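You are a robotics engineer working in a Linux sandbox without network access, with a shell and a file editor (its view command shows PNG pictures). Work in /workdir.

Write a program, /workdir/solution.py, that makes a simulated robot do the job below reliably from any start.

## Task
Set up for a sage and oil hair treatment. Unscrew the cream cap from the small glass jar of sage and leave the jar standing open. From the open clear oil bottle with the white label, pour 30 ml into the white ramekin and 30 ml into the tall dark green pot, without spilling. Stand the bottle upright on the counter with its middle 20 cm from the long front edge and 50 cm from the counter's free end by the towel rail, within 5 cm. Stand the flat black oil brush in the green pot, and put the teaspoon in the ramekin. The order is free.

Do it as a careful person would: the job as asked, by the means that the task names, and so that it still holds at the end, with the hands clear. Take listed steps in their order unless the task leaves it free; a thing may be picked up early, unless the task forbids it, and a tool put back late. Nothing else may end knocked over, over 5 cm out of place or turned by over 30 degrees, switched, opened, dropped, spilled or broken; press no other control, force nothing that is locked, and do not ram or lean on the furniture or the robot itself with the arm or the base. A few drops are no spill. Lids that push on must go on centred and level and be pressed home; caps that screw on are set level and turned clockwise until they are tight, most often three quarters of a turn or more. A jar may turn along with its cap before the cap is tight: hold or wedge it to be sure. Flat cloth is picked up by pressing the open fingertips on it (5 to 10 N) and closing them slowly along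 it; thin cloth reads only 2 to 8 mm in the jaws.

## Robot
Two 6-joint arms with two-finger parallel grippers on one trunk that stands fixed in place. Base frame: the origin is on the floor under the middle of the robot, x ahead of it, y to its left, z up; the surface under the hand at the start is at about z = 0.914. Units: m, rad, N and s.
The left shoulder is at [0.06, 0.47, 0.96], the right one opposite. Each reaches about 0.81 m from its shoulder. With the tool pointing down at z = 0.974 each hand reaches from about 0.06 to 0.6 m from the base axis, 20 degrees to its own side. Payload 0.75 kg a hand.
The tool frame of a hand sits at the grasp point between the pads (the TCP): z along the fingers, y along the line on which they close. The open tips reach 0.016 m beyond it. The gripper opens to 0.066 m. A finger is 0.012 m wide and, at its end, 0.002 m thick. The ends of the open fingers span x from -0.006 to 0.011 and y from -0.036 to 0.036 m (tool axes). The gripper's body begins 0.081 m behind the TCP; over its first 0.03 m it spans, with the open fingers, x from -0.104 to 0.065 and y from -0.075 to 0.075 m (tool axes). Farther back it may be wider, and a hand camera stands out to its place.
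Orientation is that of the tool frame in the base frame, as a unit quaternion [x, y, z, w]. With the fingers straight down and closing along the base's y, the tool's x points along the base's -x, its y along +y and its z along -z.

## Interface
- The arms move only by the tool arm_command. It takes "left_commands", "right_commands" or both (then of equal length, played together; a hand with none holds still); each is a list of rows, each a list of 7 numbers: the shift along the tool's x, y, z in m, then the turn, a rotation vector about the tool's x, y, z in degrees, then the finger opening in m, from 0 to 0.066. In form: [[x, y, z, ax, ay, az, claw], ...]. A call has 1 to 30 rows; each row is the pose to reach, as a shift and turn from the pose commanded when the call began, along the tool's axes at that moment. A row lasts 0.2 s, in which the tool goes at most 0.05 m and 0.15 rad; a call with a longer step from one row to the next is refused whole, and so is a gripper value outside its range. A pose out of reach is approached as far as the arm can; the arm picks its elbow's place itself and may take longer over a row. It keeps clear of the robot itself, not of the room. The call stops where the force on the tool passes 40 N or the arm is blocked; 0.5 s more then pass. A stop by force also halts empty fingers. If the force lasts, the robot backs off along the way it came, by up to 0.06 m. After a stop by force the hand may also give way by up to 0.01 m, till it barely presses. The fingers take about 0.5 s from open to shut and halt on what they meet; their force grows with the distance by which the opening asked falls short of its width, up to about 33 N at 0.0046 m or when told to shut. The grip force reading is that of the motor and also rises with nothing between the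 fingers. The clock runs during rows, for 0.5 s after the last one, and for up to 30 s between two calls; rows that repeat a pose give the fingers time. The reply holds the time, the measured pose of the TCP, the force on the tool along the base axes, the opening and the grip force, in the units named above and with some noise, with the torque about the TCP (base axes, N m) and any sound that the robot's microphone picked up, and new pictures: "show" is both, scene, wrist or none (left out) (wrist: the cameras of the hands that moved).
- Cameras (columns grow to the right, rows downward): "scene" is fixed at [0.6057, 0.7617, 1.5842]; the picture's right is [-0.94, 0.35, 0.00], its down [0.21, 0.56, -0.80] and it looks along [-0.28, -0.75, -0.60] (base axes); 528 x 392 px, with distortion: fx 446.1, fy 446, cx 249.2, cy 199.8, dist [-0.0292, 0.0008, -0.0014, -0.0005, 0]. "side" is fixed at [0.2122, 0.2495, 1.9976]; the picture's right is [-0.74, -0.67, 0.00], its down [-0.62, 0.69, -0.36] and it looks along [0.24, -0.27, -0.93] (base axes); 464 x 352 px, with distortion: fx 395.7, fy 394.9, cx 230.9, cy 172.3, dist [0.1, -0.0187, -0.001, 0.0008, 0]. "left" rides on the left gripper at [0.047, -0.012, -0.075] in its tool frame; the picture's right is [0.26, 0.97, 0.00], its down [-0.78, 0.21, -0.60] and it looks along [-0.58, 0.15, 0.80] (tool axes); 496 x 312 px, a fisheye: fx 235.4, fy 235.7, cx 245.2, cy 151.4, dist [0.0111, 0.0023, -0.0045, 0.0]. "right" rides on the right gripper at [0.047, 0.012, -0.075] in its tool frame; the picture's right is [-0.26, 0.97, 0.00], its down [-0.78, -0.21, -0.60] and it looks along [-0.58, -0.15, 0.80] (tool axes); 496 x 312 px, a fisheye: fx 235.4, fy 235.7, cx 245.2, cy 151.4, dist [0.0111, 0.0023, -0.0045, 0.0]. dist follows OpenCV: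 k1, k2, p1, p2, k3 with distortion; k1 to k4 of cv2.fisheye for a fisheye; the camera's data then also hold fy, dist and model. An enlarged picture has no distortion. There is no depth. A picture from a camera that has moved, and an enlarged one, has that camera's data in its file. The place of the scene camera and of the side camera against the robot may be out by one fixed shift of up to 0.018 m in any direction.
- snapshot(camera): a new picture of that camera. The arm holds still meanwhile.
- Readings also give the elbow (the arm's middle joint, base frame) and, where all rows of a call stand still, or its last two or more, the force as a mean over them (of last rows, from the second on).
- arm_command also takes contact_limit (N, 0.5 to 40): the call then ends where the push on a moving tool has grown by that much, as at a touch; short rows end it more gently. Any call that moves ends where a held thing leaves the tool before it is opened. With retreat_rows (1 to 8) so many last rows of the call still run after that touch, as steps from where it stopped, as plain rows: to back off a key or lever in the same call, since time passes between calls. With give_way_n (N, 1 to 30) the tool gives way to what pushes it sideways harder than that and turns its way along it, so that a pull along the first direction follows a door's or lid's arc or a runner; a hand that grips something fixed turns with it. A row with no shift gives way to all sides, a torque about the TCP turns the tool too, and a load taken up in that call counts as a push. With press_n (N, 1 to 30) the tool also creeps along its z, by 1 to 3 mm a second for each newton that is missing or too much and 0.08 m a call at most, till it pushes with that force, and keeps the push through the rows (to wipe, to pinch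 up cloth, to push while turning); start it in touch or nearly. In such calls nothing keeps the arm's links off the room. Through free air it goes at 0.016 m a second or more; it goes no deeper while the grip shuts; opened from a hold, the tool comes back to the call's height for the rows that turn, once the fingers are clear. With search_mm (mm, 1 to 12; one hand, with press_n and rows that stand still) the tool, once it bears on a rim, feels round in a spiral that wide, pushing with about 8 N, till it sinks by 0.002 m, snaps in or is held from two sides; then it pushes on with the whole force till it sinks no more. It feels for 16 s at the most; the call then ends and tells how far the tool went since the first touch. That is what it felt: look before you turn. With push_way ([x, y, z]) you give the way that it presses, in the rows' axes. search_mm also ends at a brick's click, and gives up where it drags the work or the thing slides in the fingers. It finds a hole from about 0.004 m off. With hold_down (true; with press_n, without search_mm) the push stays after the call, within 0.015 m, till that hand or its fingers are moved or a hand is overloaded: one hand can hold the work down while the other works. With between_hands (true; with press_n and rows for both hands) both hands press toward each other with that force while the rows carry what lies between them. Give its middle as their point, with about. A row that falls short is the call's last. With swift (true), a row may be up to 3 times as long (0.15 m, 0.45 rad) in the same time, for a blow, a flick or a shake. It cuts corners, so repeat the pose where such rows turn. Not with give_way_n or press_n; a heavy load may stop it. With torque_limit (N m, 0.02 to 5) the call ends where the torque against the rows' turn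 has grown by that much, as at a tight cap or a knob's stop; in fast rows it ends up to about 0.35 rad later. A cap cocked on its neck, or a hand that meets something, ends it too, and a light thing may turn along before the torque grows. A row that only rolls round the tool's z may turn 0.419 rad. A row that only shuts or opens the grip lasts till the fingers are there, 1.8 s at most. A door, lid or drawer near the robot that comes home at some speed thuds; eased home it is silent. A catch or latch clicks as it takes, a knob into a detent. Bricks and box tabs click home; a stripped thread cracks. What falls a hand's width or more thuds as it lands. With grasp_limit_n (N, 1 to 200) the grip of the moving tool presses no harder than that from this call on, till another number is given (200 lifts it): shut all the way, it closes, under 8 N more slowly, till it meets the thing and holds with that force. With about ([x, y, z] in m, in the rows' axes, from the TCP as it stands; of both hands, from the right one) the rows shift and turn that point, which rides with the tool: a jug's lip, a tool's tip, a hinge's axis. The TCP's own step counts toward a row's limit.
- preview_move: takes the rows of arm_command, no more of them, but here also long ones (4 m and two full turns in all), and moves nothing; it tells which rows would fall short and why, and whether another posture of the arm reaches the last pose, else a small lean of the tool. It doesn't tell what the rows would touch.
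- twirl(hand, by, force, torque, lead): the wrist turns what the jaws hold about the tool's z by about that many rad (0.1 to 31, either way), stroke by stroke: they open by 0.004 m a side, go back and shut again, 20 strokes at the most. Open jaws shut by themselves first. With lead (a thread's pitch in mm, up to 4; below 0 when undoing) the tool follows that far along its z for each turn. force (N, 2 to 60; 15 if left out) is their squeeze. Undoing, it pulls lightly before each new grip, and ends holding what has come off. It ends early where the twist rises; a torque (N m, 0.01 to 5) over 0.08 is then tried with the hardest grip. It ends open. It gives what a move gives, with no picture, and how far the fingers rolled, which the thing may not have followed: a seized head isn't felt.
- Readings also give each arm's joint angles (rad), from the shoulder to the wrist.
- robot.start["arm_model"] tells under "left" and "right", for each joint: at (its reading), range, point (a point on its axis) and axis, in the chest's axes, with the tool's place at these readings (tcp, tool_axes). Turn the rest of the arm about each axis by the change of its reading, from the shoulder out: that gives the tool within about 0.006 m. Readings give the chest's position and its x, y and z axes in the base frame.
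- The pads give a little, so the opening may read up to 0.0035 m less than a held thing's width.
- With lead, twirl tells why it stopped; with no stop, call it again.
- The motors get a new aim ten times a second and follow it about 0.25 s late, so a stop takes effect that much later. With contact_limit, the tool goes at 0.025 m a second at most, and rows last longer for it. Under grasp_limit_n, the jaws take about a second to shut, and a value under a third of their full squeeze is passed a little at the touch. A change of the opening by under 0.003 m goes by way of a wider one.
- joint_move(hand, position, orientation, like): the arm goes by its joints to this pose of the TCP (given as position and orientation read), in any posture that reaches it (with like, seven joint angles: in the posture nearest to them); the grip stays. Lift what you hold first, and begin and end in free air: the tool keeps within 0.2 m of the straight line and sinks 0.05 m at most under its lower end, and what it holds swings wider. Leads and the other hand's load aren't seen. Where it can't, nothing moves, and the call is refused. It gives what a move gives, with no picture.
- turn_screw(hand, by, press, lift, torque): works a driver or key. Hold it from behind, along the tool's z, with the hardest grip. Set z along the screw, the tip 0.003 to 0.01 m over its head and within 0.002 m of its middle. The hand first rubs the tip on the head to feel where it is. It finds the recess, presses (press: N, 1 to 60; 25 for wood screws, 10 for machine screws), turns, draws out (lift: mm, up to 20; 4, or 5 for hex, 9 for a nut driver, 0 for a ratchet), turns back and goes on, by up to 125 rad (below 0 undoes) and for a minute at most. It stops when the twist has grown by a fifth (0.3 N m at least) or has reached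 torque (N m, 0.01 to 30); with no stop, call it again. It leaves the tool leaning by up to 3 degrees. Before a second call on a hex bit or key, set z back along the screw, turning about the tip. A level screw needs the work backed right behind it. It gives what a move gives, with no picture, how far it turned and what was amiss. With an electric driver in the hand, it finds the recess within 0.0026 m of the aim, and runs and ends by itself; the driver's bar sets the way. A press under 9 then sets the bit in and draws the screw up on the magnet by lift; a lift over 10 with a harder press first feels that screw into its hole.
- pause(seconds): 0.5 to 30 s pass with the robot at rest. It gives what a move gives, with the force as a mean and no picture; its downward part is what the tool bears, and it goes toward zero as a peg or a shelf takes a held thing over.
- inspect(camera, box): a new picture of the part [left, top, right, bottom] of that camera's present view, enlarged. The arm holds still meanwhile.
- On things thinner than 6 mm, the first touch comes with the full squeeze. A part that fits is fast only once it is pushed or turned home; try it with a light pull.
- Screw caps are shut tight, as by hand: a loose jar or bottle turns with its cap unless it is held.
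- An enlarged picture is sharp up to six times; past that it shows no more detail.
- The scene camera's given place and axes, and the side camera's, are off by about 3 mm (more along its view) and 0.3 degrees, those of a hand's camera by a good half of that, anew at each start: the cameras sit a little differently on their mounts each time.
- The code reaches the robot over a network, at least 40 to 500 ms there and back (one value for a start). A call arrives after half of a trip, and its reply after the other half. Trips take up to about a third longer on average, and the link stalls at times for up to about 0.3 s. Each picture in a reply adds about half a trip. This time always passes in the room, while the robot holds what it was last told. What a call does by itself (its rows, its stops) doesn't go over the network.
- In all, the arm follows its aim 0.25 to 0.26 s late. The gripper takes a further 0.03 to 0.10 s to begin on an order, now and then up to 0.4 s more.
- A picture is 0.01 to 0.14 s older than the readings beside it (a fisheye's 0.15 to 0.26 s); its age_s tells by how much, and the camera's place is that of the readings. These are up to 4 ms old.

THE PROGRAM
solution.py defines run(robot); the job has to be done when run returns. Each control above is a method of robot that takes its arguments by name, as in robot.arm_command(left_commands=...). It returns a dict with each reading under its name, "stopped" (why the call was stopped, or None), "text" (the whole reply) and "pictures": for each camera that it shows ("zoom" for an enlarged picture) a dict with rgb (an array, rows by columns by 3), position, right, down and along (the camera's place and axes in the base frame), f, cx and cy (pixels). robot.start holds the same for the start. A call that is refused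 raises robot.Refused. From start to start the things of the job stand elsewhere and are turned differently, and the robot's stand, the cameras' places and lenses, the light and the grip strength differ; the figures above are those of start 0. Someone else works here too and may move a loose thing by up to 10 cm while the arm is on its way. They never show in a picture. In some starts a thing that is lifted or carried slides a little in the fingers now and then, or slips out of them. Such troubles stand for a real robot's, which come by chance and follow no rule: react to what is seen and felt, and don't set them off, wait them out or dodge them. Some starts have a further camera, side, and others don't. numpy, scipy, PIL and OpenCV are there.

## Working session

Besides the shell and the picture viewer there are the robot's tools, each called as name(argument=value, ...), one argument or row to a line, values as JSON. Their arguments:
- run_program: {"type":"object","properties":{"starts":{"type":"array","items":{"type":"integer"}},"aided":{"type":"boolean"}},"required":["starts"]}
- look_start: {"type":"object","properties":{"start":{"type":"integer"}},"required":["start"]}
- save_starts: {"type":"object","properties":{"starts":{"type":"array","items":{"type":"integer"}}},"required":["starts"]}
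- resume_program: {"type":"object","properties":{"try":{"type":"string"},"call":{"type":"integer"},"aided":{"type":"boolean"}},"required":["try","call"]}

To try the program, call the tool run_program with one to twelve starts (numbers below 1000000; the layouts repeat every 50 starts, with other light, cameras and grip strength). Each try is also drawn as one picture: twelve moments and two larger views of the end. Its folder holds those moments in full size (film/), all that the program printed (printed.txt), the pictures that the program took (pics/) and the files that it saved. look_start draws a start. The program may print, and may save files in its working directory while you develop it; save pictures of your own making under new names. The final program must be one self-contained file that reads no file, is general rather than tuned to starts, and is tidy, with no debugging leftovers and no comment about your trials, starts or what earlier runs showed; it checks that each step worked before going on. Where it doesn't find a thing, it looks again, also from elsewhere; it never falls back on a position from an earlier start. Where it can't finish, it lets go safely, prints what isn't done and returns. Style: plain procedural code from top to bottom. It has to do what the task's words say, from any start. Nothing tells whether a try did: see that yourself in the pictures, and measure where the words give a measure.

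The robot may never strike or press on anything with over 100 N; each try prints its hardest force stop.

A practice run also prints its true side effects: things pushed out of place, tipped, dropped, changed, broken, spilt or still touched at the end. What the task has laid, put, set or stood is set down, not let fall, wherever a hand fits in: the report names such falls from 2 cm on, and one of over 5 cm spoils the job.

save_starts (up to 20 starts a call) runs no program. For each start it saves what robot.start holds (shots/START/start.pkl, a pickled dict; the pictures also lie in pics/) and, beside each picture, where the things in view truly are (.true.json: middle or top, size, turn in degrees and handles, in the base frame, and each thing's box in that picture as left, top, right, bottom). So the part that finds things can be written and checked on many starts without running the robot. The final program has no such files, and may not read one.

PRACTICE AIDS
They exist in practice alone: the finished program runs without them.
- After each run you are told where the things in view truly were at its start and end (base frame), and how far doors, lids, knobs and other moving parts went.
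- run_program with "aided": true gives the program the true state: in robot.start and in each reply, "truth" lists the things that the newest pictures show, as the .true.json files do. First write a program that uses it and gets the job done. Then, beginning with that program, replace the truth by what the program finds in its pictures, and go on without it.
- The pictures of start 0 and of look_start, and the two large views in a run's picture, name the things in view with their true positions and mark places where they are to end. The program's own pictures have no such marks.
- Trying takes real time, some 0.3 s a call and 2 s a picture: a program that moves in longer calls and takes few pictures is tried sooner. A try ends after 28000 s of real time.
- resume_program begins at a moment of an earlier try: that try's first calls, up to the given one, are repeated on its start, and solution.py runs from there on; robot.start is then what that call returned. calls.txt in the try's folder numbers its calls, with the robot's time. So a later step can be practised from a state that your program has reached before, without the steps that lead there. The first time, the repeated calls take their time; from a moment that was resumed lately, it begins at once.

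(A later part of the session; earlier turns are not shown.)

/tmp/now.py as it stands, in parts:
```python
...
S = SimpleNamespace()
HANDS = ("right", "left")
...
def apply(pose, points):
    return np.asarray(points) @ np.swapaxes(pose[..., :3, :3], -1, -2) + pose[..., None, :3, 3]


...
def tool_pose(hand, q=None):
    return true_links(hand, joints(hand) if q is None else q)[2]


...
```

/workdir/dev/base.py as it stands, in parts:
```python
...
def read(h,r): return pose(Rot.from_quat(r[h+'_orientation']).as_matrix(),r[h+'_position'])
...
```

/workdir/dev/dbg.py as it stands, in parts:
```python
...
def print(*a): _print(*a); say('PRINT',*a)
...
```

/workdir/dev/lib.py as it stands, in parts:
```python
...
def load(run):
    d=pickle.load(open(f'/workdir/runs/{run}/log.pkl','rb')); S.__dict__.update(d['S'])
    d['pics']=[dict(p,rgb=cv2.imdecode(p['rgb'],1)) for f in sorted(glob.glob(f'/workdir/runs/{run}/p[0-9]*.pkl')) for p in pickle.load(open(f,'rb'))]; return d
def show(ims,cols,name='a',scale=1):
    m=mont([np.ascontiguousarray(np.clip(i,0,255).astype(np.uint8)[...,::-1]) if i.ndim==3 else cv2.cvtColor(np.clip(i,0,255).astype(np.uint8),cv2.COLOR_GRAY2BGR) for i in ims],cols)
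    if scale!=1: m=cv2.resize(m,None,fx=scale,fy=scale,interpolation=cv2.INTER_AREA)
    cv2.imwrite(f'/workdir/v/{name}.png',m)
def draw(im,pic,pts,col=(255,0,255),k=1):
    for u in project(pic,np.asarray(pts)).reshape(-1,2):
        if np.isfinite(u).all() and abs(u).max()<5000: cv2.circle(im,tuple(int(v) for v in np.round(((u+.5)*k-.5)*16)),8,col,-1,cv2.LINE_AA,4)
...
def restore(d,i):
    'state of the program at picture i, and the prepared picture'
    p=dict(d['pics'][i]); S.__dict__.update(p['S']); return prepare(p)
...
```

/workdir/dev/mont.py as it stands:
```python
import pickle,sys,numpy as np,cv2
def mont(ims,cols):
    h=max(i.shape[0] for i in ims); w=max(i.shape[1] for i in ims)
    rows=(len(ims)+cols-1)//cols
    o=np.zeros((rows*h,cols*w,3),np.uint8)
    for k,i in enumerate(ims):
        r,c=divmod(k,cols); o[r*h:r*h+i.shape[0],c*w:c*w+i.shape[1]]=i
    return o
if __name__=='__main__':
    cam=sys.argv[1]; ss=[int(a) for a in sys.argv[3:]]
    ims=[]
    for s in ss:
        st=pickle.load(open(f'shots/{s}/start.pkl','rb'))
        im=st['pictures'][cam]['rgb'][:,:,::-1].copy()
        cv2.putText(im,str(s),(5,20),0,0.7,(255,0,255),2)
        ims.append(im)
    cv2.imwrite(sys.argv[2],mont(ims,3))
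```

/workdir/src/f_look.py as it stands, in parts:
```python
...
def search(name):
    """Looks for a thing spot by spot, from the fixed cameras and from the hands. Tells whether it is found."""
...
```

```bash
cd /workdir; cat src/d_find.py; cat dev/lib.py dev/judge.py
```

```text
# ---------------------------------------------------------------- the things and how they look

PALE, GREEN, DARK, SOLID = range(4)
LABEL_FOOT, BAND_FOOT, LABEL_TOP, NECK, BOTTLE_TOP = 0.019, 0.0798, 0.0847, 0.131, 0.14
JAR_TOP, CAP_HEIGHT = 0.099, 0.016

# Round things, as cylinders: radius, foot, top, colour of the foot, of the wall and of the top (None: no clear edge).
ROUND = {
    "ramekin": [(0.045, 0.038, 0.046, None, PALE, PALE), (0.0425, 0.002, 0.036, SOLID, SOLID, None)],
    "pot": [(0.0325, 0.072, 0.099, None, DARK, GREEN), (0.0312, 0.036, 0.068, None, DARK, None),
            (0.0301, 0.001, 0.032, DARK, DARK, None)],
    "jar": [(0.023, JAR_TOP - CAP_HEIGHT, JAR_TOP, None, SOLID, PALE), (0.0199, 0.002, 0.055, None, SOLID, None)],
    "open jar": [(0.0199, 0.002, 0.072, SOLID, SOLID, SOLID)],
    "cap": [(0.023, 0.0, CAP_HEIGHT, None, SOLID, PALE)],
    "bottle": [(0.024, LABEL_FOOT, 0.082, None, SOLID, SOLID)],
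}
HEIGHT = {"ramekin": 0.046, "pot": 0.1, "jar": JAR_TOP, "open jar": 0.094, "cap": CAP_HEIGHT, "bottle": BOTTLE_TOP}

CLEAR = {"ramekin": 0.55, "pot": 0.45, "jar": 0.5, "open jar": 0.5, "cap": 0.5, "bottle": 0.5, "brush": 0.5, "spoon": 0.45}
WIDTH = {"bottle": 0.046, "jar": 0.044, "open jar": 0.038, "cap": 0.044, "brush": 0.009, "spoon": 0.005}

# Flat things, as stations along their length: x, half width, height, colour up to the next station.
FLAT = {
    "brush": np.array([(-0.1, 0, 0.005, DARK), (-0.1, 0.0055, 0.005, DARK), (0.045, 0.0055, 0.005, DARK),
                       (0.045, 0.0178, 0.005, DARK), (0.075, 0.0178, 0.005, SOLID), (0.1, 0.0175, 0.005, SOLID),
                       (0.1, 0, 0.005, SOLID)]),
    "spoon": np.array([(x, width, z, SOLID) for x, width, z in (
        (-0.07, 0, 0.002), (-0.066, 0.0047, 0.002), (-0.045, 0.0043, 0.005), (0.015, 0.002, 0.013),
        (0.023, 0.004, 0.011), (0.031, 0.0115, 0.01), (0.044, 0.0145, 0.009), (0.057, 0.012, 0.009),
        (0.066, 0.007, 0.009), (0.07, 0, 0.009))]),
}

# How they rest in their vessels: the x that lies on the rim, possible slopes in degrees, how far the end may slide.
RESTING = {"brush": (-0.003, (64, 68, 72, 76, 80), 0.085), "spoon": (-0.012, (14, 20, 26, 32), 0.03)}
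LEANING_CLEAR = {"brush": 0.6, "spoon": 0.45}


def body_balls(name):
    """Balls (x, y, z, radius in the thing's frame) that cover it."""
    if name in FLAT:
        x, width, z, _ = FLAT[name].T
        along = np.linspace(x[0] + 0.008, x[-1] - 0.008, 12)
        return np.c_[along, 0 * along, np.interp(along, x, z), np.interp(along, x, width) + 0.003]
    radius, height = ROUND[name][0][0], HEIGHT[name]
    ball = min(radius, 0.7 * height)
    balls = [(0, 0, z, ball) for z in np.linspace(0.6 * ball, height - 0.6 * ball, int(1.5 * height / ball))]
    if name == "bottle":
        return np.array(balls[:-2] + [(0, 0, 0.1, radius), (0, 0, height - 0.008, 0.013)])
    rim = [(*spin(2, a)[:2, 0] * (radius - 0.008), z, 0.01) for a in np.arange(12) * np.pi / 6 for z in (0.008, height - 0.008)]
    return np.array(balls + rim * (ball < radius))


def placed_balls(name, pose):
    balls = body_balls(name)
    return np.c_[apply(pose, balls[:, :3]), balls[:, 3]]


def posts(name):
    """Upright cylinders (x, y, radius, height over the counter) that cover the thing where it is."""
    pose = S.place[name]
    if name in ROUND:
        return [(*pose[:2, 3], ROUND[name][0][0], HEIGHT[name])]
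    return [(x, y, radius, z - COUNTER + min(radius, 0.006)) for x, y, z, radius in placed_balls(name, pose)]


def outline(name, eye):
    """Points on the thing's outline as seen from the eye, their outward normals and the colour inside them."""
    lines = []
    if name in FLAT:
        for side in (1, -1):
            corners = FLAT[name][:, :3] * [1, side, 1]
            for a, b, colour in zip(corners, corners[1:], FLAT[name][:, 3]):
                lines.append((np.linspace(a, b, int(norm(b - a) / 0.005) + 2), np.cross(UP * side, b - a), colour))
    for radius, foot, top, foot_colour, wall_colour, top_colour in ROUND.get(name, ()):
        facing = np.arctan2(eye[1], eye[0])
        half = np.arccos(min(radius / (norm(eye[:2]) + 1e-9), 1))
        for z, colour, way in ((foot, foot_colour, -1), (top, top_colour, 1)):
            first, last = (half, 2 * np.pi - half) if way * (eye[2] - z) > 0 else (-half, half)
            if colour is not None and last > first:
                radial = spin(2, facing + np.linspace(first, last, int((last - first) * radius / 0.004) + 2))[:, :3, 0]
                lines.append((radius * radial + z * UP, radial[1:] + way * UP, colour))
        slant = norm(eye[:2]) / norm(eye - top * UP)
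        for radial in spin(2, facing + np.array([-half, half]))[:, :3, 0] if half else ():
            heights = np.linspace(foot, top, int((top - foot) * slant / 0.004) + 2)
            lines.append((radius * radial + np.outer(heights, UP), radial, wall_colour))
    return edge_points(lines, eye)


def edge_points(lines, eye):
    points, normals, colours = [], [], []
    for line, outward, colour in lines:
        points.append((line[1:] + line[:-1]) / 2)
        normal = np.cross(np.diff(line, axis=0), points[-1] - eye)
        normals.append(normal * np.sign((normal * outward).sum(1))[:, None] / norm(normal, axis=1)[:, None])
        colours += [int(colour)] * len(normal)
    return np.vstack(points), np.vstack(normals), np.array(colours)


def ramp(values, low, high):
    return np.clip((values - low) / (high - low), 0, 1)


def colour_layers(picture):
    """How pale, green, dark and unlike wood each pixel is, and its colour with the wood's grain and glare taken out."""
    rgb = blur(picture["rgb"].astype(np.float32), 0.6) + 1
    red, green, blue = np.moveaxis(rgb, -1, 0)
    sure = (red > 90) & (blue < 0.3 * red) & (green < 0.8 * red)
    picture["even"] = rgb = rgb / (np.median(red[sure]) if sure.mean() > 0.03 else 180)
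    red, green, blue = np.moveaxis(rgb, -1, 0)
    span = int(min(0.055 * picture["f"] / max(picture["pose"][2, 3] - COUNTER, 0.1), 150))
    glare = cv2.morphologyEx(blur(blue, span / 12), cv2.MORPH_OPEN, np.ones((span, span)))
    glare = np.clip(1.2 * glare - 0.12, 0, 0.45) * ramp(red, 0.85, 1.0)
    wood = ramp((blue - glare) / red, 0.27, 0.13) * ramp(green / red, 0.92, 0.82)
    solid, bright = 1 - wood * ramp(red, 0.15, 0.3), np.maximum(red, green)
    plain = solid[..., None] * rgb + (1 - solid[..., None]) * np.float32([0.9, 0.5, 0.0])
    return np.dstack([solid * ramp(bright, 0.55, 0.8) * ramp(green / red, 0.78, 0.88), ramp(red / green, 0.95, 0.75),
                      solid * ramp(bright - glare, 0.9, 0.7), solid]), plain


def paint_balls(mask, picture, balls):
    ray = balls[:, :3] - picture["pose"][:3, 3]
    depth = norm(ray, axis=1) if picture.get("model") == "fisheye" else ray @ picture["pose"][:3, 2]
    ahead = (ray @ picture["pose"][:3, 2] > 0.2 * norm(ray, axis=1)) & (depth > balls[:, 3])
    for pixel, size in zip(project(picture, balls[ahead, :3]), (balls[:, 3] / depth)[ahead]):
        cv2.circle(mask, tuple(int(v) for v in pixel), int(picture["f"] * np.tan(np.arcsin(size))) + 1, 0, -1)


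def prepare(picture):
    """Adds the picture's colour layers, and a mask of what the robot and its load do not hide."""
    picture["colours"], picture["plain"] = colour_layers(picture)
    mask = np.ones(picture["rgb"].shape[:2], np.float32)
    for hand in HANDS:
        gap, tool = S.reply[hand + "_finger_gap"], tool_pose(hand)
        if picture["camera"] != hand:
            centres, radii = arm_balls(hand, joints(hand), gap)
            upper = apply(true_links(hand, joints(hand))[0], UPPER_ARM_BALLS[:, :3])
            paint_balls(mask, picture, np.r_[np.c_[centres, radii + 0.004], np.c_[upper, UPPER_ARM_BALLS[:, 3]]])
            continue
        for side in (-1, 1):
            corners = [(x, side * (gap / 2 + y), z) for xs, ys, z in FINGER for x in xs for y in ys]
            pixels = project(dict(picture, pose=picture["mount"]), np.linspace(corners, corners[::-1], 5).reshape(-1, 3))
            cv2.fillConvexPoly(mask, cv2.convexHull(pixels.astype(np.int32)), 0)
        mask[shrink(picture["rgb"].max(-1) < 8, 3)] = 0
    picture["free"] = mask
    picture["held"] = {name: tool_pose(hand) @ pose for hand, (name, pose) in S.held.items()}
    return picture


FINGER = [((-0.008, 0.008), (-0.001, 0.004), 0.018), ((-0.033, 0.02), (-0.001, 0.03), -0.045),
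          ((-0.04, 0.0), (0.0, 0.045), -0.05)]


def open_view(picture, name, where=None):
    """The mask of what neither the robot nor the other things hide; those behind `where` do not count."""
    mask, eye = picture["free"].copy(), picture["pose"][:3, 3]
    for other, pose in {**S.place, **picture["held"]}.items():
        if other != name:
            balls = placed_balls(other, pose)
            if where is not None:
                balls = balls[norm(balls[:, :3] - eye, axis=1) < norm(where - eye)]
            paint_balls(mask, picture, balls)
    return mask


def candidates(name, pictures, near=None):
    """The likeliest poses of the thing on the counter, by its colours and its shape."""
    cell = 3 * MAP_STEP
    grid = map_grid(3)
    masks = [open_view(picture, name) for picture in pictures]

    def layer(colour, height):
        total, weight = 0, 1e-3
        for picture, mask in zip(pictures, masks):
            points = grid + height * UP
            size = pixel_size(picture, points)
            smooth = blur(picture["colours"][..., colour], max(0.3, 0.3 * cell / np.percentile(size, 10)))
            image, seen = sample(picture, np.dstack([smooth, mask]), points)
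            trust = seen * image[..., 1] / (1 + (size / 0.004) ** 2)
            total, weight = total + trust * image[..., 0], weight + trust
        return (total / weight).astype(np.float32)

    def contrast(image, inside, around):
        return cv2.filter2D(image, -1, (inside / inside.sum() - around / around.sum()).astype(np.float32))

    x, y = np.meshgrid(*[np.arange(-38, 39) * cell] * 2, indexing="ij")
    scores, yaws = [], [0.0]
    if name in FLAT:
        yaws = np.arange(72) * np.pi / 36
        image, stations = layer(SOLID, 0.006), FLAT[name]
        for yaw in yaws:
            along, across = x * np.cos(yaw) + y * np.sin(yaw), np.abs(y * np.cos(yaw) - x * np.sin(yaw))
            beyond = np.maximum(across - np.interp(along, *stations[1:-1, :2].T), np.abs(along) - stations[-1, 0])
            scores.append(contrast(image, ramp(beyond, cell / 2, -cell / 2), (beyond > cell) & (beyond < 0.012)))
    else:
        radius, foot, top, _, wall_colour, top_colour = ROUND[name][0]
        beyond = np.hypot(x, y) - radius
        inside, around = (beyond < 0) & (beyond > -0.022), (beyond > cell) & (beyond < 0.014)
        scores.append(0.7 * contrast(layer(top_colour, top), inside, around)
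                      + 0.3 * contrast(layer(SOLID, HEIGHT[name] / 3), inside, around))
    scores = np.array(scores)
    allowed = ((grid[..., 0] > S.edge) & (grid[..., 0] < S.edge + (0.29 if near is None else 0.36)) & (grid[..., 1] < S.end)
               & (grid[..., 1] > S.end - 1.0))
    if near is not None:
        allowed &= norm(grid[..., :2] - near[:2, 3], axis=-1) < 0.14
    best, found = np.where(allowed, scores.max(0), -1), []
    while len(found) < 3 and best.max() > 0.15:
        i, j = np.unravel_index(best.argmax(), best.shape)
        found.append((shift(grid[i, j]) @ spin(2, yaws[scores[:, i, j].argmax()]), best[i, j]))
        best[(norm(grid - grid[i, j], axis=-1) < 0.025) | (best < 0.6 * found[0][1])] = -1
    return found


def fit(name, views, spread, frame=np.eye(4), edges=outline, stay=0.0):
    """Shifts and turns the thing, by about `spread` along the frame's axes, until its outline lies on edges.

    Each view is a picture and the thing's expected pose in it. Gives the change of the pose in the thing's own
    frame, the share of the outline that shows as an edge and the share of it that is in view. The pose only
    changes if that puts a share of more than `stay` on edges.
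    """
    prepared = []
    for picture, pose in views:
        eye = apply(inv(pose), [picture["pose"][:3, 3]])[0]
        points, normals, colours = edges(name, eye)
        mask = open_view(picture, name, pose[:3, 3])
        pixel = norm(points - eye, axis=1) / picture["f"]
        local = dict(picture, pose=inv(pose) @ picture["pose"])
        free, seen = sample(local, mask, points[None])
        keep = (seen & (free > 0.9))[0]
        if keep.sum() > 5:
            prepared.append((local, points[keep], normals[keep], colours[keep], pixel[keep], keep.mean()))
    if not prepared:
        return np.eye(4), 0.0, 0.0
    weights = np.array([share / (np.median(pixel) + 0.0007) for *_, pixel, share in prepared])

    def support(changes, reach):
        shares = []
        for local, points, normals, colours, pixel, _ in prepared:
            step = normals * np.maximum(1.3 * pixel, reach)[:, None]
            inner, outer = [project(local, apply(changes, points + way * step)).astype(np.float32) for way in (-1, 1)]
            jump = cv2.remap(local["plain"], inner, None, 1) - cv2.remap(local["plain"], outer, None, 1)
            right = np.take_along_axis(cv2.remap(local["colours"], inner, None, 1), colours[None, :, None], -1)[..., 0]
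            shares.append((np.tanh(norm(jump, axis=-1) / 0.3) * (0.2 + 0.8 * right)).mean(1))
        return weights @ shares / weights.sum()

    random = np.random.default_rng(0)
    mean, scatter = np.zeros(6), np.eye(6)
    for count, reach in ((1500, 0.003), (500, 0.002), (300, 0.0014), (300, 0.001), (300, 0.0007), (300, 0.0005), (300, 0.0004)):
        trials = random.multivariate_normal(mean, scatter, count)
        x = trials * spread
        changes = frame @ shift(x[:, :3]) @ spin(2, x[:, 5]) @ spin(1, x[:, 4]) @ spin(0, x[:, 3]) @ inv(frame)
        scores = support(changes, reach)
        best = np.argsort(0.004 * (trials ** 2 * (spread > 0)).sum(1) - scores)[:20]
        mean, scatter = trials[best].mean(0), 1.5 * np.cov(trials[best].T) + 0.05 * scatter
    unchanged, in_view = support(np.eye(4)[None], reach)[0], max(share for *_, share in prepared)
    if unchanged + stay > scores[best[0]]:
        return np.eye(4), unchanged, in_view
    return changes[best[0]], scores[best[0]], in_view


def refit(name, pictures, pose):
    """The pose of a thing on the counter that is close to this one, how well it fits and how much of it shows."""
    spread = np.array([0.004, 0.004, 0, 0, 0, rad(3) * (name in FLAT)])
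    change, quality, share = fit(name, [(picture, pose) for picture in pictures], spread)
    return pose @ change, quality, share


def find(name, pictures, near=None, least=0.0):
    """The thing's pose on the counter, or None if the pictures do not show it clearly and better than `least`."""
    best, found = 0, None
    for pose, score in candidates(name, pictures, near):
        pose, quality, share = refit(name, pictures, pose)
        if quality > max(CLEAR[name], least) and share > 0.3 and quality + score / 2 > best:
            best, found = quality + score / 2, pose
    return found


def leaning_in(name, vessel, pictures):
    """The pose in which the pictures best show the thing's handle leaning out over the vessel's rim, and how clearly."""
    on_rim, slopes, slide = RESTING[name]
    yaw, skew, slope = combos(rad(np.arange(0, 360, 4)), rad(np.arange(-24, 25, 6)), rad(slopes))
    rim = shift(S.place[vessel][:3, 3]) @ spin(2, yaw) @ shift(0.006 - ROUND[vessel][0][0], 0, HEIGHT[vessel] + 0.002)
    x = np.linspace(FLAT[name][0, 0] + 0.008, on_rim, 14)
    handle = np.c_[x, 0 * x, np.interp(x, *FLAT[name][:, [0, 2]].T)]
    poses = rim @ spin(2, skew) @ spin(1, slope) @ shift(-handle[-1])
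    points, scores = apply(poses, handle[:-2]), []
    for picture in pictures:
        across = np.cross(poses[:, None, :3, 0], points - picture["pose"][:3, 3])
        across *= 0.011 / norm(across, axis=-1, keepdims=True)
        left, middle, right = [sample(picture, picture["plain"], points + way * across)[0] for way in (-1, 0, 1)]
        colour = sample(picture, picture["colours"][..., int(FLAT[name][0, 3])] * picture["free"], points)[0]
        ridge = np.minimum(norm(middle - left, axis=-1), norm(middle - right, axis=-1))
        scores.append((np.tanh(ridge / 0.3) * colour).mean(1))
    as_put = norm(points[:, 0] - apply(S.place.get(name, np.eye(4)), handle)[0], axis=1) < slide
    score = sum(scores) / max(len(scores), 1) * np.where(as_put, 1, 0.85)
    return poses[score.argmax()], score.max()


def find_counter(pictures):
    """Where the wood ends toward the robot and toward the left."""
    grid = map_grid(2)
    wood = np.full(grid.shape[:2], np.nan)
    for picture in pictures:
        image, seen = sample(picture, np.dstack([picture["colours"][..., SOLID], picture["free"]]), grid)
        seen &= (image[..., 1] > 0.9) & (pixel_size(picture, grid) < 0.008)
        wood = np.fmin(wood, np.where(seen, 1 - 2 * image[..., 0], np.nan))
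    wood = np.where(wood > 0, wood, np.nan_to_num(wood) / (1 + len(pictures))) * (grid[..., 1] > -0.4)
    counter = np.cumsum(np.cumsum(wood[::-1], 0)[::-1], 1)
    i, j = np.unravel_index(counter.argmax(), counter.shape)
    S.edge, S.end = grid[i, j, :2]


def sharpen_counter(pictures):
    """Sets the counter's front edge and free end to the first step toward the wood's red, coming from outside."""
    inward, along = np.meshgrid(np.arange(-65, 31) * 0.001, np.arange(0.02, 0.8, 0.004))
    moves = []
    for side, (x, y) in enumerate(((inward, along), (0.4 * along, inward))):
        points = np.stack([S.edge + x, S.end - y, np.full(x.shape, COUNTER)], -1)
        steps = [np.zeros((1, x.shape[1] - 6))]
        for picture in pictures:
            if (picture["pose"][0, 3] > S.edge, picture["pose"][1, 3] < S.end)[side]:
                image, seen = sample(picture, np.dstack([picture["even"] + 0.05, picture["free"]]), points)
                seen &= (image[..., 3] > 0.9) & (pixel_size(picture, points) < 0.0055)
                red = np.log(np.where(seen, image[..., 0], np.nan) / (image[..., 1] + 1e-6))
                steps.append(red[:, 6:] - red[:, :-6])
        step = np.nanpercentile(np.concatenate(steps), 40, axis=0)
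        first = (step > 0.25 * step.max()).argmax()
        moves.append(inward[0, 3 + first + step[first:first + 8].argmax()] * (step.max() > 0.05))
    S.edge, S.end = S.edge + moves[0], S.end - moves[1]
# offline access to the library and to logged runs
import sys,pickle,json,os,glob,numpy as np,cv2
sys.path.insert(0,'/workdir/dev')
from mont import mont
for f in sorted(glob.glob('/workdir/src/[a-y]_*.py')): exec(compile(open(f).read(),f,'exec'))
def load(run):
    d=pickle.load(open(f'/workdir/runs/{run}/log.pkl','rb')); S.__dict__.update(d['S'])
    d['pics']=[dict(p,rgb=cv2.imdecode(p['rgb'],1)) for f in sorted(glob.glob(f'/workdir/runs/{run}/p[0-9]*.pkl')) for p in pickle.load(open(f,'rb'))]; return d
def show(ims,cols,name='a',scale=1):
    m=mont([np.ascontiguousarray(np.clip(i,0,255).astype(np.uint8)[...,::-1]) if i.ndim==3 else cv2.cvtColor(np.clip(i,0,255).astype(np.uint8),cv2.COLOR_GRAY2BGR) for i in ims],cols)
    if scale!=1: m=cv2.resize(m,None,fx=scale,fy=scale,interpolation=cv2.INTER_AREA)
    cv2.imwrite(f'/workdir/v/{name}.png',m)
def draw(im,pic,pts,col=(255,0,255),k=1):
    for u in project(pic,np.asarray(pts)).reshape(-1,2):
        if np.isfinite(u).all() and abs(u).max()<5000: cv2.circle(im,tuple(int(v) for v in np.round(((u+.5)*k-.5)*16)),8,col,-1,cv2.LINE_AA,4)
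np.set_printoptions(precision=4,suppress=True,linewidth=170)
TN={'jar':'sage jar','bottle':'coconut oil bottle','ramekin':'oil dish','pot':'brush pot','brush':'oil brush','spoon':'teaspoon','cap':'spice jar lid'}
SHOTS=sorted(int(n) for n in os.listdir('/workdir/shots'))
def shot(n):
    st=pickle.load(open(f'/workdir/shots/{n}/start.pkl','rb')); T={}; B={}
    for c in ('side','scene'):
        th=json.load(open(f'/workdir/shots/{n}/pics/000_{c}.true.json'))['things']; T.update({t['name']:t for t in th}); B[c]={t['name']:t['box'] for t in th if 'box' in t}
    P={c:dict(p,camera=c,pose=camera_pose(p)) for c,p in st['pictures'].items()}
    return st,T,B,P
def ring(r,z,n=24):
    a=np.arange(n)*2*np.pi/n; return np.c_[r*np.cos(a),r*np.sin(a),np.full(n,z)]
def fix_shift(T,B,P):
    'moves the fixed cameras so that the true boxes fit'
    for c in B:
        def res(x):
            out=[]
            for k in ('jar','bottle','ramekin','pot','cap'):
                if TN[k] in B[c]:
                    t=T[TN[k]]; sx,sy,sz=np.array(t['size'])/2
                    pts=apply(shift(t['centre'])@spin(2,rad(t['yaw'])),np.array(combos([-sx,sx],[-sy,sy],[-sz,sz])).T)
                    u=project(dict(P[c],pose=shift(x)@P[c]['pose']),pts); b=np.array(B[c][TN[k]])
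                    out+=list((u.min(0)+u.max(0))/2-(b[:2]+b[2:])/2)
            return np.r_[out,x/.01]
        x=least_squares(res,np.zeros(3),x_scale=.01,loss='soft_l1').x; P[c]['pose']=shift(x)@P[c]['pose']
def layouts():
    f='/workdir/dev/layouts.pkl'
    if not os.path.exists(f):
        L=[]
        for n in range(50):
            st,T,B,P=shot(n); e=T['counter front']['top']
            L.append(dict(edge=e[0]-.135,end=e[1]+.78,place={k:np.r_[T[TN[k]]['centre'][:2],rad(T[TN[k]]['yaw'])] for k in TN if k!='cap'}))
        pickle.dump(L,open(f,'wb'))
    return pickle.load(open(f,'rb'))
def restore(d,i):
    'state of the program at picture i, and the prepared picture'
    p=dict(d['pics'][i]); S.__dict__.update(p['S']); return prepare(p)
def lean_of(d,i,hand):
    'S.held after picture i (from the next picture)'
    return d['pics'][i+1]['S']['held'][hand][1]
# judge.py prefix : end state of aided runs from the logged truth, with the notable trace lines
exec(open('/workdir/dev/lib.py').read())
import re
for run in sorted(glob.glob(f'/workdir/runs/{sys.argv[1]}*')):
    if not os.path.exists(run+'/log.pkl'): print(run,'no log'); continue
    d=pickle.load(open(run+'/log.pkl','rb')); T={t['name']:t for t in d['start'].get('truth',[])}; T0=dict(T)
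    for l in d['log']: T.update({t['name']:t for t in l['r'].get('truth') or []})
    c=lambda k,T=T: np.array(T[TN[k]]['centre']); e=T['counter front']['top']
    F=max(norm(l['r'][h+'_contact_force']) for l in d['log'] for h in HANDS if 'left_position' in l['r'])
    print(run[14:],'bottle %.0f tilt %s | brush %.0f z%.3f | spoon %.0f z%.3f | cap z%.3f | jar %.0f | F %.0f |'%(norm(c('bottle')[:2]-[e[0]+.065,e[1]+.28])*1e3,T[TN['bottle']].get('tilt'),norm((c('brush')-c('pot'))[:2])*1e3,c('brush')[2],norm((c('spoon')-c('ramekin'))[:2])*1e3,c('spoon')[2],c('cap')[2],norm(c('jar')-c('jar',T0))*1e3,F),{k:round(float(v),1) for k,v in d['S']['poured'].items()},'side' in d['S']['fixed'])
    for l in open(run+'/trace.txt'):
        if re.search(r'PRINT (?!All done)|SEARCH|MOVED|LEVEL None|BRISTLES False|Traceback|REPLY',l): print('     ',l.strip()[:170])
```

```bash
cd /workdir; cp -r src dev/src_bak11; python3 dev/judge.py 025; grep -n -E "=====|MOVED|PRINT" runs/025_start448/trace.txt | head -60; cat src/c_see.py | sed -n 1,80p
```

```text
025_start405 bottle 5 tilt 0 | brush 23 z1.013 | spoon 33 z0.956 | cap z0.922 | jar 1 | F 34 | {'ramekin': 29.8, 'pot': 29.9} True
      [532 p175 t885] PRINT Poured, by the level in the bottle: 29.8 ml into the ramekin, 29.9 ml into the pot.
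025_start411 bottle 16 tilt 0 | brush 23 z1.013 | spoon 35 z0.957 | cap z0.922 | jar 1 | F 38 | {'ramekin': 29.3, 'pot': 29.1} True
      [471 p153 t626] BRISTLES False d[0.0, 0.0, 0.0] r[-0.0, 0.0, -0.0] true[-3, 8, 3] yaw-1 tilt102/101 end [  3. -10.  82.]
      [488 p160 t639] BRISTLES False d[-0.0, -0.0, 0.0] r[-0.0, 0.0, 0.0] true[-2, 7, 0] yaw1 tilt101/100 end [ 2. -6. 83.]
      [517 p167 t664] BRISTLES False d[-0.0, -0.0, 0.0] r[0.0, -0.0, -0.0] true[-2, 8, -1] yaw2 tilt100/99 end [ 2. -2. 79.]
      [518 p167 t666] PRINT While trying to stand the brush in the pot: the brush does not find the pot's opening.
      [577 p185 t735] BRISTLES False d[-0.0, -0.0, 0.0] r[-0.0, 0.0, 0.0] true[-2, 10, 3] yaw3 tilt101/101 end [ 4. -5. 84.]
      [590 p192 t745] BRISTLES False d[-0.0, 0.0, 0.0] r[0.0, 0.0, -0.0] true[-2, 11, 4] yaw1 tilt101/102 end [ 4. -6. 80.]
      [633 p211 t780] PRINT Poured, by the level in the bottle: 29.3 ml into the ramekin, 29.1 ml into the pot.
025_start422 bottle 9 tilt 0 | brush 23 z1.013 | spoon 32 z0.956 | cap z0.922 | jar 1 | F 29 | {'ramekin': 31.5, 'pot': 33.6} False
      [351 p99 t694] PRINT While trying to stand the brush in the pot: the brush has been moved.
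      [400 p114 t774] PRINT Poured, by the level in the bottle: 31.5 ml into the ramekin, 33.6 ml into the pot.
025_start432 bottle 6 tilt 0 | brush 24 z1.013 | spoon 34 z0.957 | cap z0.922 | jar 3 | F 31 | {'ramekin': 29.4, 'pot': 28.9} True
      [527 p160 t846] PRINT While trying to stand the brush in the pot: the brush has been moved.
      [630 p194 t993] PRINT Poured, by the level in the bottle: 29.4 ml into the ramekin, 28.9 ml into the pot.
025_start437 bottle 4 tilt 0 | brush 23 z1.013 | spoon 29 z0.955 | cap z0.922 | jar 1 | F 36 | {'ramekin': 29.4, 'pot': 28.5} True
      [293 p99 t512] REPLY arm_command stopped in row 1 (right hand): the force on the tool passed its limit at 40 N (the readings are from after the stop); the commanded pose 
      [386 p139 t642] PRINT Poured, by the level in the bottle: 29.4 ml into the ramekin, 28.5 ml into the pot.
025_start443 bottle 4 tilt 0 | brush 23 z1.013 | spoon 35 z0.957 | cap z0.922 | jar 3 | F 33 | {'ramekin': 29.1, 'pot': 29.8} False
      [449 p112 t707] PRINT Poured, by the level in the bottle: 29.1 ml into the ramekin, 29.8 ml into the pot.
025_start448 bottle 1 tilt 0 | brush 23 z1.013 | spoon 81 z0.921 | cap z0.922 | jar 2 | F 32 | {'ramekin': 30.7, 'pot': 29.2} False
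      [39 p20 t95] PRINT While trying to pour 30 ml into the ramekin: the left hand has no room or reach.
      [245 p70 t434] look_over MOVED spoon d[43.0, -78.2, 0.0] r[0.0, 0.0, 37.2] true[26, -20, 0] yaw41 tilt0/1
      [282 p78 t492] PRINT While trying to put the teaspoon in the ramekin: the right hand has no room or reach.
      [283 p79 t492] PRINT While trying to put the teaspoon in the ramekin: the right hand has no room or reach.
      [284 p80 t492] PRINT While trying to put the teaspoon in the ramekin: the right hand has no room or reach.
      [285 p81 t492] PRINT While trying to put the teaspoon in the ramekin: the right hand has no room or reach.
      [286 p82 t492] PRINT While trying to put the teaspoon in the ramekin: the right hand has no room or reach.
      [465 p125 t804] PRINT While trying to put the teaspoon in the ramekin: the right hand has no room or reach.
      [466 p126 t804] PRINT While trying to put the teaspoon in the ramekin: the right hand has no room or reach.
      [469 p129 t804] PRINT Poured, by the level in the bottle: 30.7 ml into the ramekin, 29.2 ml into the pot.
      [469 p129 t804] PRINT Not done: put the teaspoon in the ramekin.
025_start449 bottle 9 tilt 0 | brush 23 z1.013 | spoon 30 z0.955 | cap z0.922 | jar 2 | F 35 | {'ramekin': 29.2, 'pot': 30.5} False
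      [407 p107 t599] PRINT Poured, by the level in the bottle: 29.2 ml into the ramekin, 30.5 ml into the pot.
1:[0 p-1 t0] ===== survey the counter
26:[35 p18 t82] ===== pour 30 ml into the ramekin
36:[39 p20 t95] PRINT While trying to pour 30 ml into the ramekin: the left hand has no room or reach.
165:[158 p45 t292] ===== pour 30 ml into the pot
244:[218 p62 t397] ===== stand the bottle at its place
262:[245 p70 t434] look_over MOVED spoon d[43.0, -78.2, 0.0] r[0.0, 0.0, 37.2] true[26, -20, 0] yaw41 tilt0/1
300:[281 p77 t492] ===== put the teaspoon in the ramekin
301:[282 p78 t492] PRINT While trying to put the teaspoon in the ramekin: the right hand has no room or reach.
302:[283 p79 t492] PRINT While trying to put the teaspoon in the ramekin: the right hand has no room or reach.
303:[284 p80 t492] PRINT While trying to put the teaspoon in the ramekin: the right hand has no room or reach.
304:[285 p81 t492] PRINT While trying to put the teaspoon in the ramekin: the right hand has no room or reach.
305:[286 p82 t492] PRINT While trying to put the teaspoon in the ramekin: the right hand has no room or reach.
306:[286 p82 t492] ===== unscrew the jar's cap
349:[375 p102 t675] ===== put the jar back
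380:[421 p113 t737] ===== stand the brush in the pot
406:[463 p123 t804] ===== pour 30 ml into the ramekin
407:[463 p123 t804] ===== pour 30 ml into the pot
408:[463 p123 t804] ===== stand the bottle at its place
411:[464 p124 t804] ===== put the teaspoon in the ramekin
412:[465 p125 t804] PRINT While trying to put the teaspoon in the ramekin: the right hand has no room or reach.
413:[466 p126 t804] PRINT While trying to put the teaspoon in the ramekin: the right hand has no room or reach.
414:[466 p126 t804] ===== unscrew the jar's cap
417:[467 p127 t804] ===== put the jar back
423:[468 p128 t804] ===== stand the brush in the pot
426:[469 p129 t804] PRINT Poured, by the level in the bottle: 30.7 ml into the ramekin, 29.2 ml into the pot.
427:[469 p129 t804] PRINT Not done: put the teaspoon in the ramekin.


# ---------------------------------------------------------------- cameras and the map of the counter

MAP_CORNER, MAP_SIZE, MAP_STEP = np.array([0.15, -0.8]), (720, 1360), 0.001


def camera_pose(picture):
    pose = shift(picture["position"])
    axes = np.stack([picture["right"], picture["down"], picture["along"]], 1)
    pose[:3, :3] = Rotation.from_matrix(axes).as_matrix()
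    return pose


def project(picture, points):
    """Pixels of points in the picture, which holds its camera's true pose under "pose"."""
    local = (np.asarray(points) - picture["pose"][:3, 3]) @ picture["pose"][:3, :3]
    x, y, z = local[..., 0], local[..., 1], local[..., 2]
    k = picture.get("dist")
    if picture.get("model") == "fisheye":
        off_axis = np.hypot(x, y) + 1e-12
        angle = np.minimum(np.arctan2(off_axis, z), 1.6)
        scale = angle * np.polyval([k[3], k[2], k[1], k[0], 1], angle ** 2) / off_axis
        x, y = x * scale, y * scale
    else:
        x, y = x / np.maximum(z, 1e-3), y / np.maximum(z, 1e-3)
        if k is not None:
            r2 = np.minimum(x * x + y * y, 1.5)
            gain = 1 + r2 * (k[0] + r2 * (k[1] + r2 * k[4]))
            x, y = (x * gain + 2 * k[2] * x * y + k[3] * (r2 + 2 * x * x),
                    y * gain + 2 * k[3] * x * y + k[2] * (r2 + 2 * y * y))
    return np.stack([picture["cx"] + picture["f"] * x, picture["cy"] + picture.get("fy", picture["f"]) * y], -1)


def sample(picture, image, points):
    """The image's values at a two-dimensional array of points, and which of the points are in the picture."""
    pixels = project(picture, points).astype(np.float32)
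    height, width = image.shape[:2]
    seen = (pixels[..., 0] > 1) & (pixels[..., 0] < width - 2) & (pixels[..., 1] > 1) & (pixels[..., 1] < height - 2)
    return cv2.remap(image, pixels, None, cv2.INTER_LINEAR), seen


def pixel_size(picture, points):
    """The length on a level surface that one pixel covers at these points."""
    ray = points - picture["pose"][:3, 3]
    return (ray ** 2).sum(-1) / picture["f"] / np.maximum(-ray[..., 2], 1e-3)


def blur(image, sigma):
    return cv2.GaussianBlur(image, (0, 0), sigma)


def shrink(mask, size):
    return cv2.erode(mask.astype(np.uint8), np.ones((size, size))) > 0


def bare_wood(picture):
    return shrink((picture["colours"][..., SOLID] < 0.5) & (open_view(picture, None) > 0.5), 5)


def grain(values, mask):
    """The fine pattern of the values inside the mask, with even contrast."""
    mask = mask.astype(np.float32)

    def mean(image, sigma):
        return blur(image * mask, sigma) / (blur(mask, sigma) + 1e-4)

    detail = (mean(values, 1.2) - mean(values, 4.8)) * mask
    return detail / np.sqrt(mean(detail ** 2, 9.6) + 0.03 ** 2)


def map_grid(cell):
    x, y = [MAP_CORNER[i] + MAP_STEP * (np.arange(MAP_SIZE[i] // cell) * cell + (cell - 1) / 2) for i in (0, 1)]
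    return np.stack([*np.meshgrid(x, y, indexing="ij"), np.full((len(x), len(y)), COUNTER)], -1)


def build_map(pictures):
    """A view of the counter from straight above; its wood grain is what the hand cameras find their place by."""
    grid = map_grid(1)
    total, weight = np.zeros(MAP_SIZE, np.float32), np.zeros(MAP_SIZE, np.float32)
```

```bash
cd /workdir; cat > dev/tipgap.py <<'E'
import pickle,glob,re,sys,numpy as np
rows=[]
for run in sorted(glob.glob(f'/workdir/runs/{sys.argv[1]}*')):
    try: d=pickle.load(open(run+'/log.pkl','rb'))
    except Exception: continue
    L=d['log']; lines=open(run+'/trace.txt').read().split('\n')
    for k,l in enumerate(lines):
        m=re.match(r'\[(\d+) p\d+ t\d+\] TIP (\w+) ([\d.]+)',l)
        if not m: continue
        n=int(m[1]); hand=m[2]
        pz=max(i for i in range(n) if L[i]['control']=='pause')
        got=next((x for x in lines[k:k+40] if 'POURED' in x),'')
        g=re.search(r'want ([\d.]+) got (-?[\d.]+)',got)
        idx=[i for i in range(pz-6,n) if hand+'_finger_gap' in L[i]['r']]
        pre=[i for i in idx if i<pz][-3:]
        gaps=[L[i]['r'][hand+'_finger_gap']*1e3 for i in pre+[pz]+[i for i in idx if i>pz]]
        rows.append((run[14:],gaps,g and float(g[1]),g and float(g[2])))
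for r in rows:
    g=np.array(r[1]); 
    if r[2] is None or np.ptp(g)>0.55 or abs(r[3]-r[2])>2.5: print(r[0],g.round(1),r[2],r[3])
print(len(rows),np.percentile([np.ptp(r[1]) for r in rows],[50,75,90,95]))
E
python3 dev/tipgap.py '02[1-5]'
```

```text
021_start291 [43.2 43.2 43.2 42.6] 18.6 17.8
021_start292 [42.8 42.8 42.8 42.8] 18.6 15.7
021_start294 [43. 43. 43. 43.] 18.6 14.9
021_start295 [43.3 43.3 43.3 43.3] 18.6 15.7
021_start296 [42.8 42.7 42.7 42.7] 18.6 15.9
021_start299 [43.7 43.7 42.6 42.6] 8.9 7.5
021_start299 [42.6 42.6 42.6 42.6] 4.4 9.8
022_start355 [42.8 42.8 42.8 42.8] 18.6 15.2
022_start355 [42.8 42.8 42.8 42.8] 18.6 15.7
022_start358 [42.8 42.8 42.8 42.8] 18.6 14.5
022_start358 [43. 43. 43. 43.] 3.7 15.9
022_start359 [43.7 43.7 43.7 43.3] 18.6 15.2
022_start366 [43.1 42.9 42.9 42.9] 18.6 22.1
022_start367 [44.3 44.3 44.3 44.3] 18.6 15.4
023_start369 [42.9 42.9 42.9 42.9] 4.1 8.5
023_start369 [42.9 43.1 43.1 43.1] 18.6 27.6
023_start369 [43.1 43.1 43.1 43.1] 2.1 4.8
023_start370 [42.4 42.4 42.4 42.4] 18.6 11.9
023_start370 [41.2 40.9 40.9 40.9] 18.6 22.2
023_start371 [43.7 43.7 43.7 43.7] 18.6 15.3
023_start372 [43.3 43.3 43.3 43.3] 8.2 12.1
023_start373 [43.4 43.  43.  43. ] 18.6 21.3
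023_start374 [42.9 42.9 42.9 42.9] 18.6 14.3
023_start374 [42.9 42.9 42.9 42.9] 10.0 4.9
024_start375 [43.9 43.9 43.9 43.9 43.9] 18.6 15.4
024_start376 [43.7 43.7 43.7 43.6 43.6] 18.6 12.2
024_start376 [43.6 43.6 43.6 43.6 43.6] 11.3 8.1
024_start377 [43.5 43.5 43.5 43.5 43.5] 3.1 0.1
024_start378 [43.  43.  43.  43.  41.9] 8.1 7.5
024_start378 [41.9 40.6 40.7 40.6 40.7] 3.6 4.3
024_start383 [44.2 44.2 44.2 44.2 44.2] 3.8 6.7
024_start383 [44.2 44.2 44.2 44.2 44.2] 18.6 15.9
025_start411 [42.3 40.7 40.6 40.6 40.6] 18.6 29.3
025_start422 [42.6 42.6 42.6 42.6 42.6] 18.6 11.7
025_start422 [42.5 41.  41.  41.  41. ] 5.0 10.9
025_start432 [42.9 42.9 42.9 42.9 42.9] 6.3 8.9
025_start432 [43. 43. 43. 43. 43.] 18.6 12.4
025_start432 [43. 43. 43. 43. 43.] 11.2 8.3
025_start432 [43. 43. 43. 43. 43.] 6.2 2.8
025_start437 [43.8 43.8 43.8 43.8 43.8] 6.3 8.9
025_start448 [42.9 42.9 42.9 42.9 42.9] 18.6 21.4
245 [0.   0.   0.1  0.38]
```

```bash
cd /workdir; cat > /tmp/b.py <<'E'
exec(open('/workdir/dev/lib.py').read())
d=load('025_start411'); ims=[]
for i in (152,153,159,160,191,192,198,199):
    p=d['pics'][i]; print(i,p['why'][:4],p['camera'])
    im=p['rgb'].copy()
    if p['camera'] in HANDS:
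        restore(d,i); h=p['camera']
        if h in S.held:
            pose=tool_pose(h)@S.held[h][1]
            draw(im,p,apply(pose,[(x,y,.005) for x in (.075,.1) for y in (-.0178,0,.0178)]))
    ims.append(im)
show(ims,4)
E
python3 /tmp/b.py; grep -n BRISTLES runs/025_start411/trace.txt | cut -c1-170
```

```text
152 ['enters_pot', 'put_into', 'stow', 'logged'] left
153 ['enters_pot', 'put_into', 'stow', 'logged'] left
159 ['enters_pot', 'put_into', 'stow', 'logged'] left
160 ['enters_pot', 'put_into', 'stow', 'logged'] left
191 ['enters_pot', 'put_into', 'stow', 'logged'] left
192 ['enters_pot', 'put_into', 'stow', 'logged'] left
198 ['enters_pot', 'put_into', 'stow', 'logged'] left
199 ['enters_pot', 'put_into', 'stow', 'logged'] left
324:[457 p146 t611] BRISTLES True d[-3.0, -0.5, -0.5] r[-0.0, 0.5, -0.5] true[-6, 8, 0] yaw-0 tilt0/0 end [ 96. 214.  32.]
327:[464 p149 t622] BRISTLES True d[-3.0, 0.9, 0.5] r[-0.0, -0.5, 1.0] true[-4, 9, 5] yaw-2 tilt101/101 end [  2.  -3. 120.]
334:[469 p152 t624] BRISTLES True d[2.9, 0.0, -1.0] r[0.0, 1.0, 0.0] true[-3, 8, 1] yaw-1 tilt102/101 end [  2.  -8. 113.]
336:[471 p153 t626] BRISTLES False d[0.0, 0.0, 0.0] r[-0.0, 0.0, -0.0] true[-3, 8, 3] yaw-1 tilt102/101 end [  3. -10.  82.]
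338:[477 p156 t631] BRISTLES True d[3.0, -0.5, -0.0] r[0.0, 0.0, -0.5] true[-3, 7, 0] yaw1 tilt101/100 end [  2.  -8. 114.]
345:[484 p159 t636] BRISTLES True d[-0.0, -0.0, 0.0] r[-0.0, 0.0, 0.0] true[-2, 7, 0] yaw2 tilt101/100 end [  2.  -5. 115.]
347:[488 p160 t639] BRISTLES False d[-0.0, -0.0, 0.0] r[-0.0, 0.0, 0.0] true[-2, 7, 0] yaw1 tilt101/100 end [ 2. -6. 83.]
349:[496 p163 t646] BRISTLES True d[-0.1, 0.5, -1.0] r[-0.0, 1.0, 0.5] true[-2, 6, -3] yaw-2 tilt102/101 end [  1. -10. 119.]
356:[512 p166 t658] BRISTLES True d[0.1, -0.5, 1.0] r[0.0, -1.0, -0.5] true[-3, 7, -1] yaw1 tilt100/99 end [  3.  -3. 119.]
358:[517 p167 t664] BRISTLES False d[-0.0, -0.0, 0.0] r[0.0, -0.0, -0.0] true[-2, 8, -1] yaw2 tilt100/99 end [ 2. -2. 79.]
361:[520 p168 t668] BRISTLES True d[-0.0, -0.0, 0.0] r[0.0, -0.0, -0.0] true[-3, 5, 0] yaw2 tilt100/98 end [  4.  -3. 144.]
364:[525 p171 t676] BRISTLES True d[-0.0, 0.5, -0.0] r[-0.0, 0.0, 0.5] true[-6, 14, -1] yaw1 tilt0/1 end [-21. 363.  35.]
375:[559 p178 t716] BRISTLES True d[0.0, -0.0, 0.5] r[-0.0, -0.5, 0.0] true[-6, 11, -1] yaw1 tilt0/0 end [-17. 358.  33.]
378:[563 p181 t724] BRISTLES True d[-3.0, -0.0, 0.5] r[-0.0, -0.5, 0.0] true[-3, 10, 3] yaw1 tilt100/100 end [  2.  -3. 121.]
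385:[571 p184 t729] BRISTLES True d[-0.0, -0.5, -0.0] r[-0.0, 0.0, -0.5] true[-2, 10, 3] yaw3 tilt101/101 end [  3.  -5. 119.]
387:[577 p185 t735] BRISTLES False d[-0.0, -0.0, 0.0] r[-0.0, 0.0, 0.0] true[-2, 10, 3] yaw3 tilt101/101 end [ 4. -5. 84.]
389:[582 p188 t739] BRISTLES True d[-0.0, 0.5, 0.0] r[0.0, -0.0, 0.5] true[-4, 9, 4] yaw1 tilt101/101 end [  1.  -6. 118.]
396:[588 p191 t742] BRISTLES True d[-0.0, 0.0, 0.0] r[0.0, 0.0, -0.0] true[-4, 10, 4] yaw-0 tilt101/101 end [  1.  -7. 118.]
398:[590 p192 t745] BRISTLES False d[-0.0, 0.0, 0.0] r[0.0, 0.0, -0.0] true[-2, 11, 4] yaw1 tilt101/102 end [ 4. -6. 80.]
400:[598 p195 t751] BRISTLES True d[-0.0, -0.5, -0.0] r[-0.0, 0.0, -0.5] true[-2, 10, 2] yaw2 tilt101/101 end [  4.  -5. 114.]
407:[610 p198 t761] BRISTLES True d[-0.0, -0.0, 0.0] r[-0.0, 0.0, -0.0] true[-2, 10, 2] yaw3 tilt101/102 end [  2.  -7. 117.]
409:[613 p199 t764] BRISTLES True d[-3.0, 0.5, 0.5] r[0.0, -0.5, 0.5] true[-3, 11, 7] yaw-0 tilt101/101 end [ 1. -4. 85.]
```

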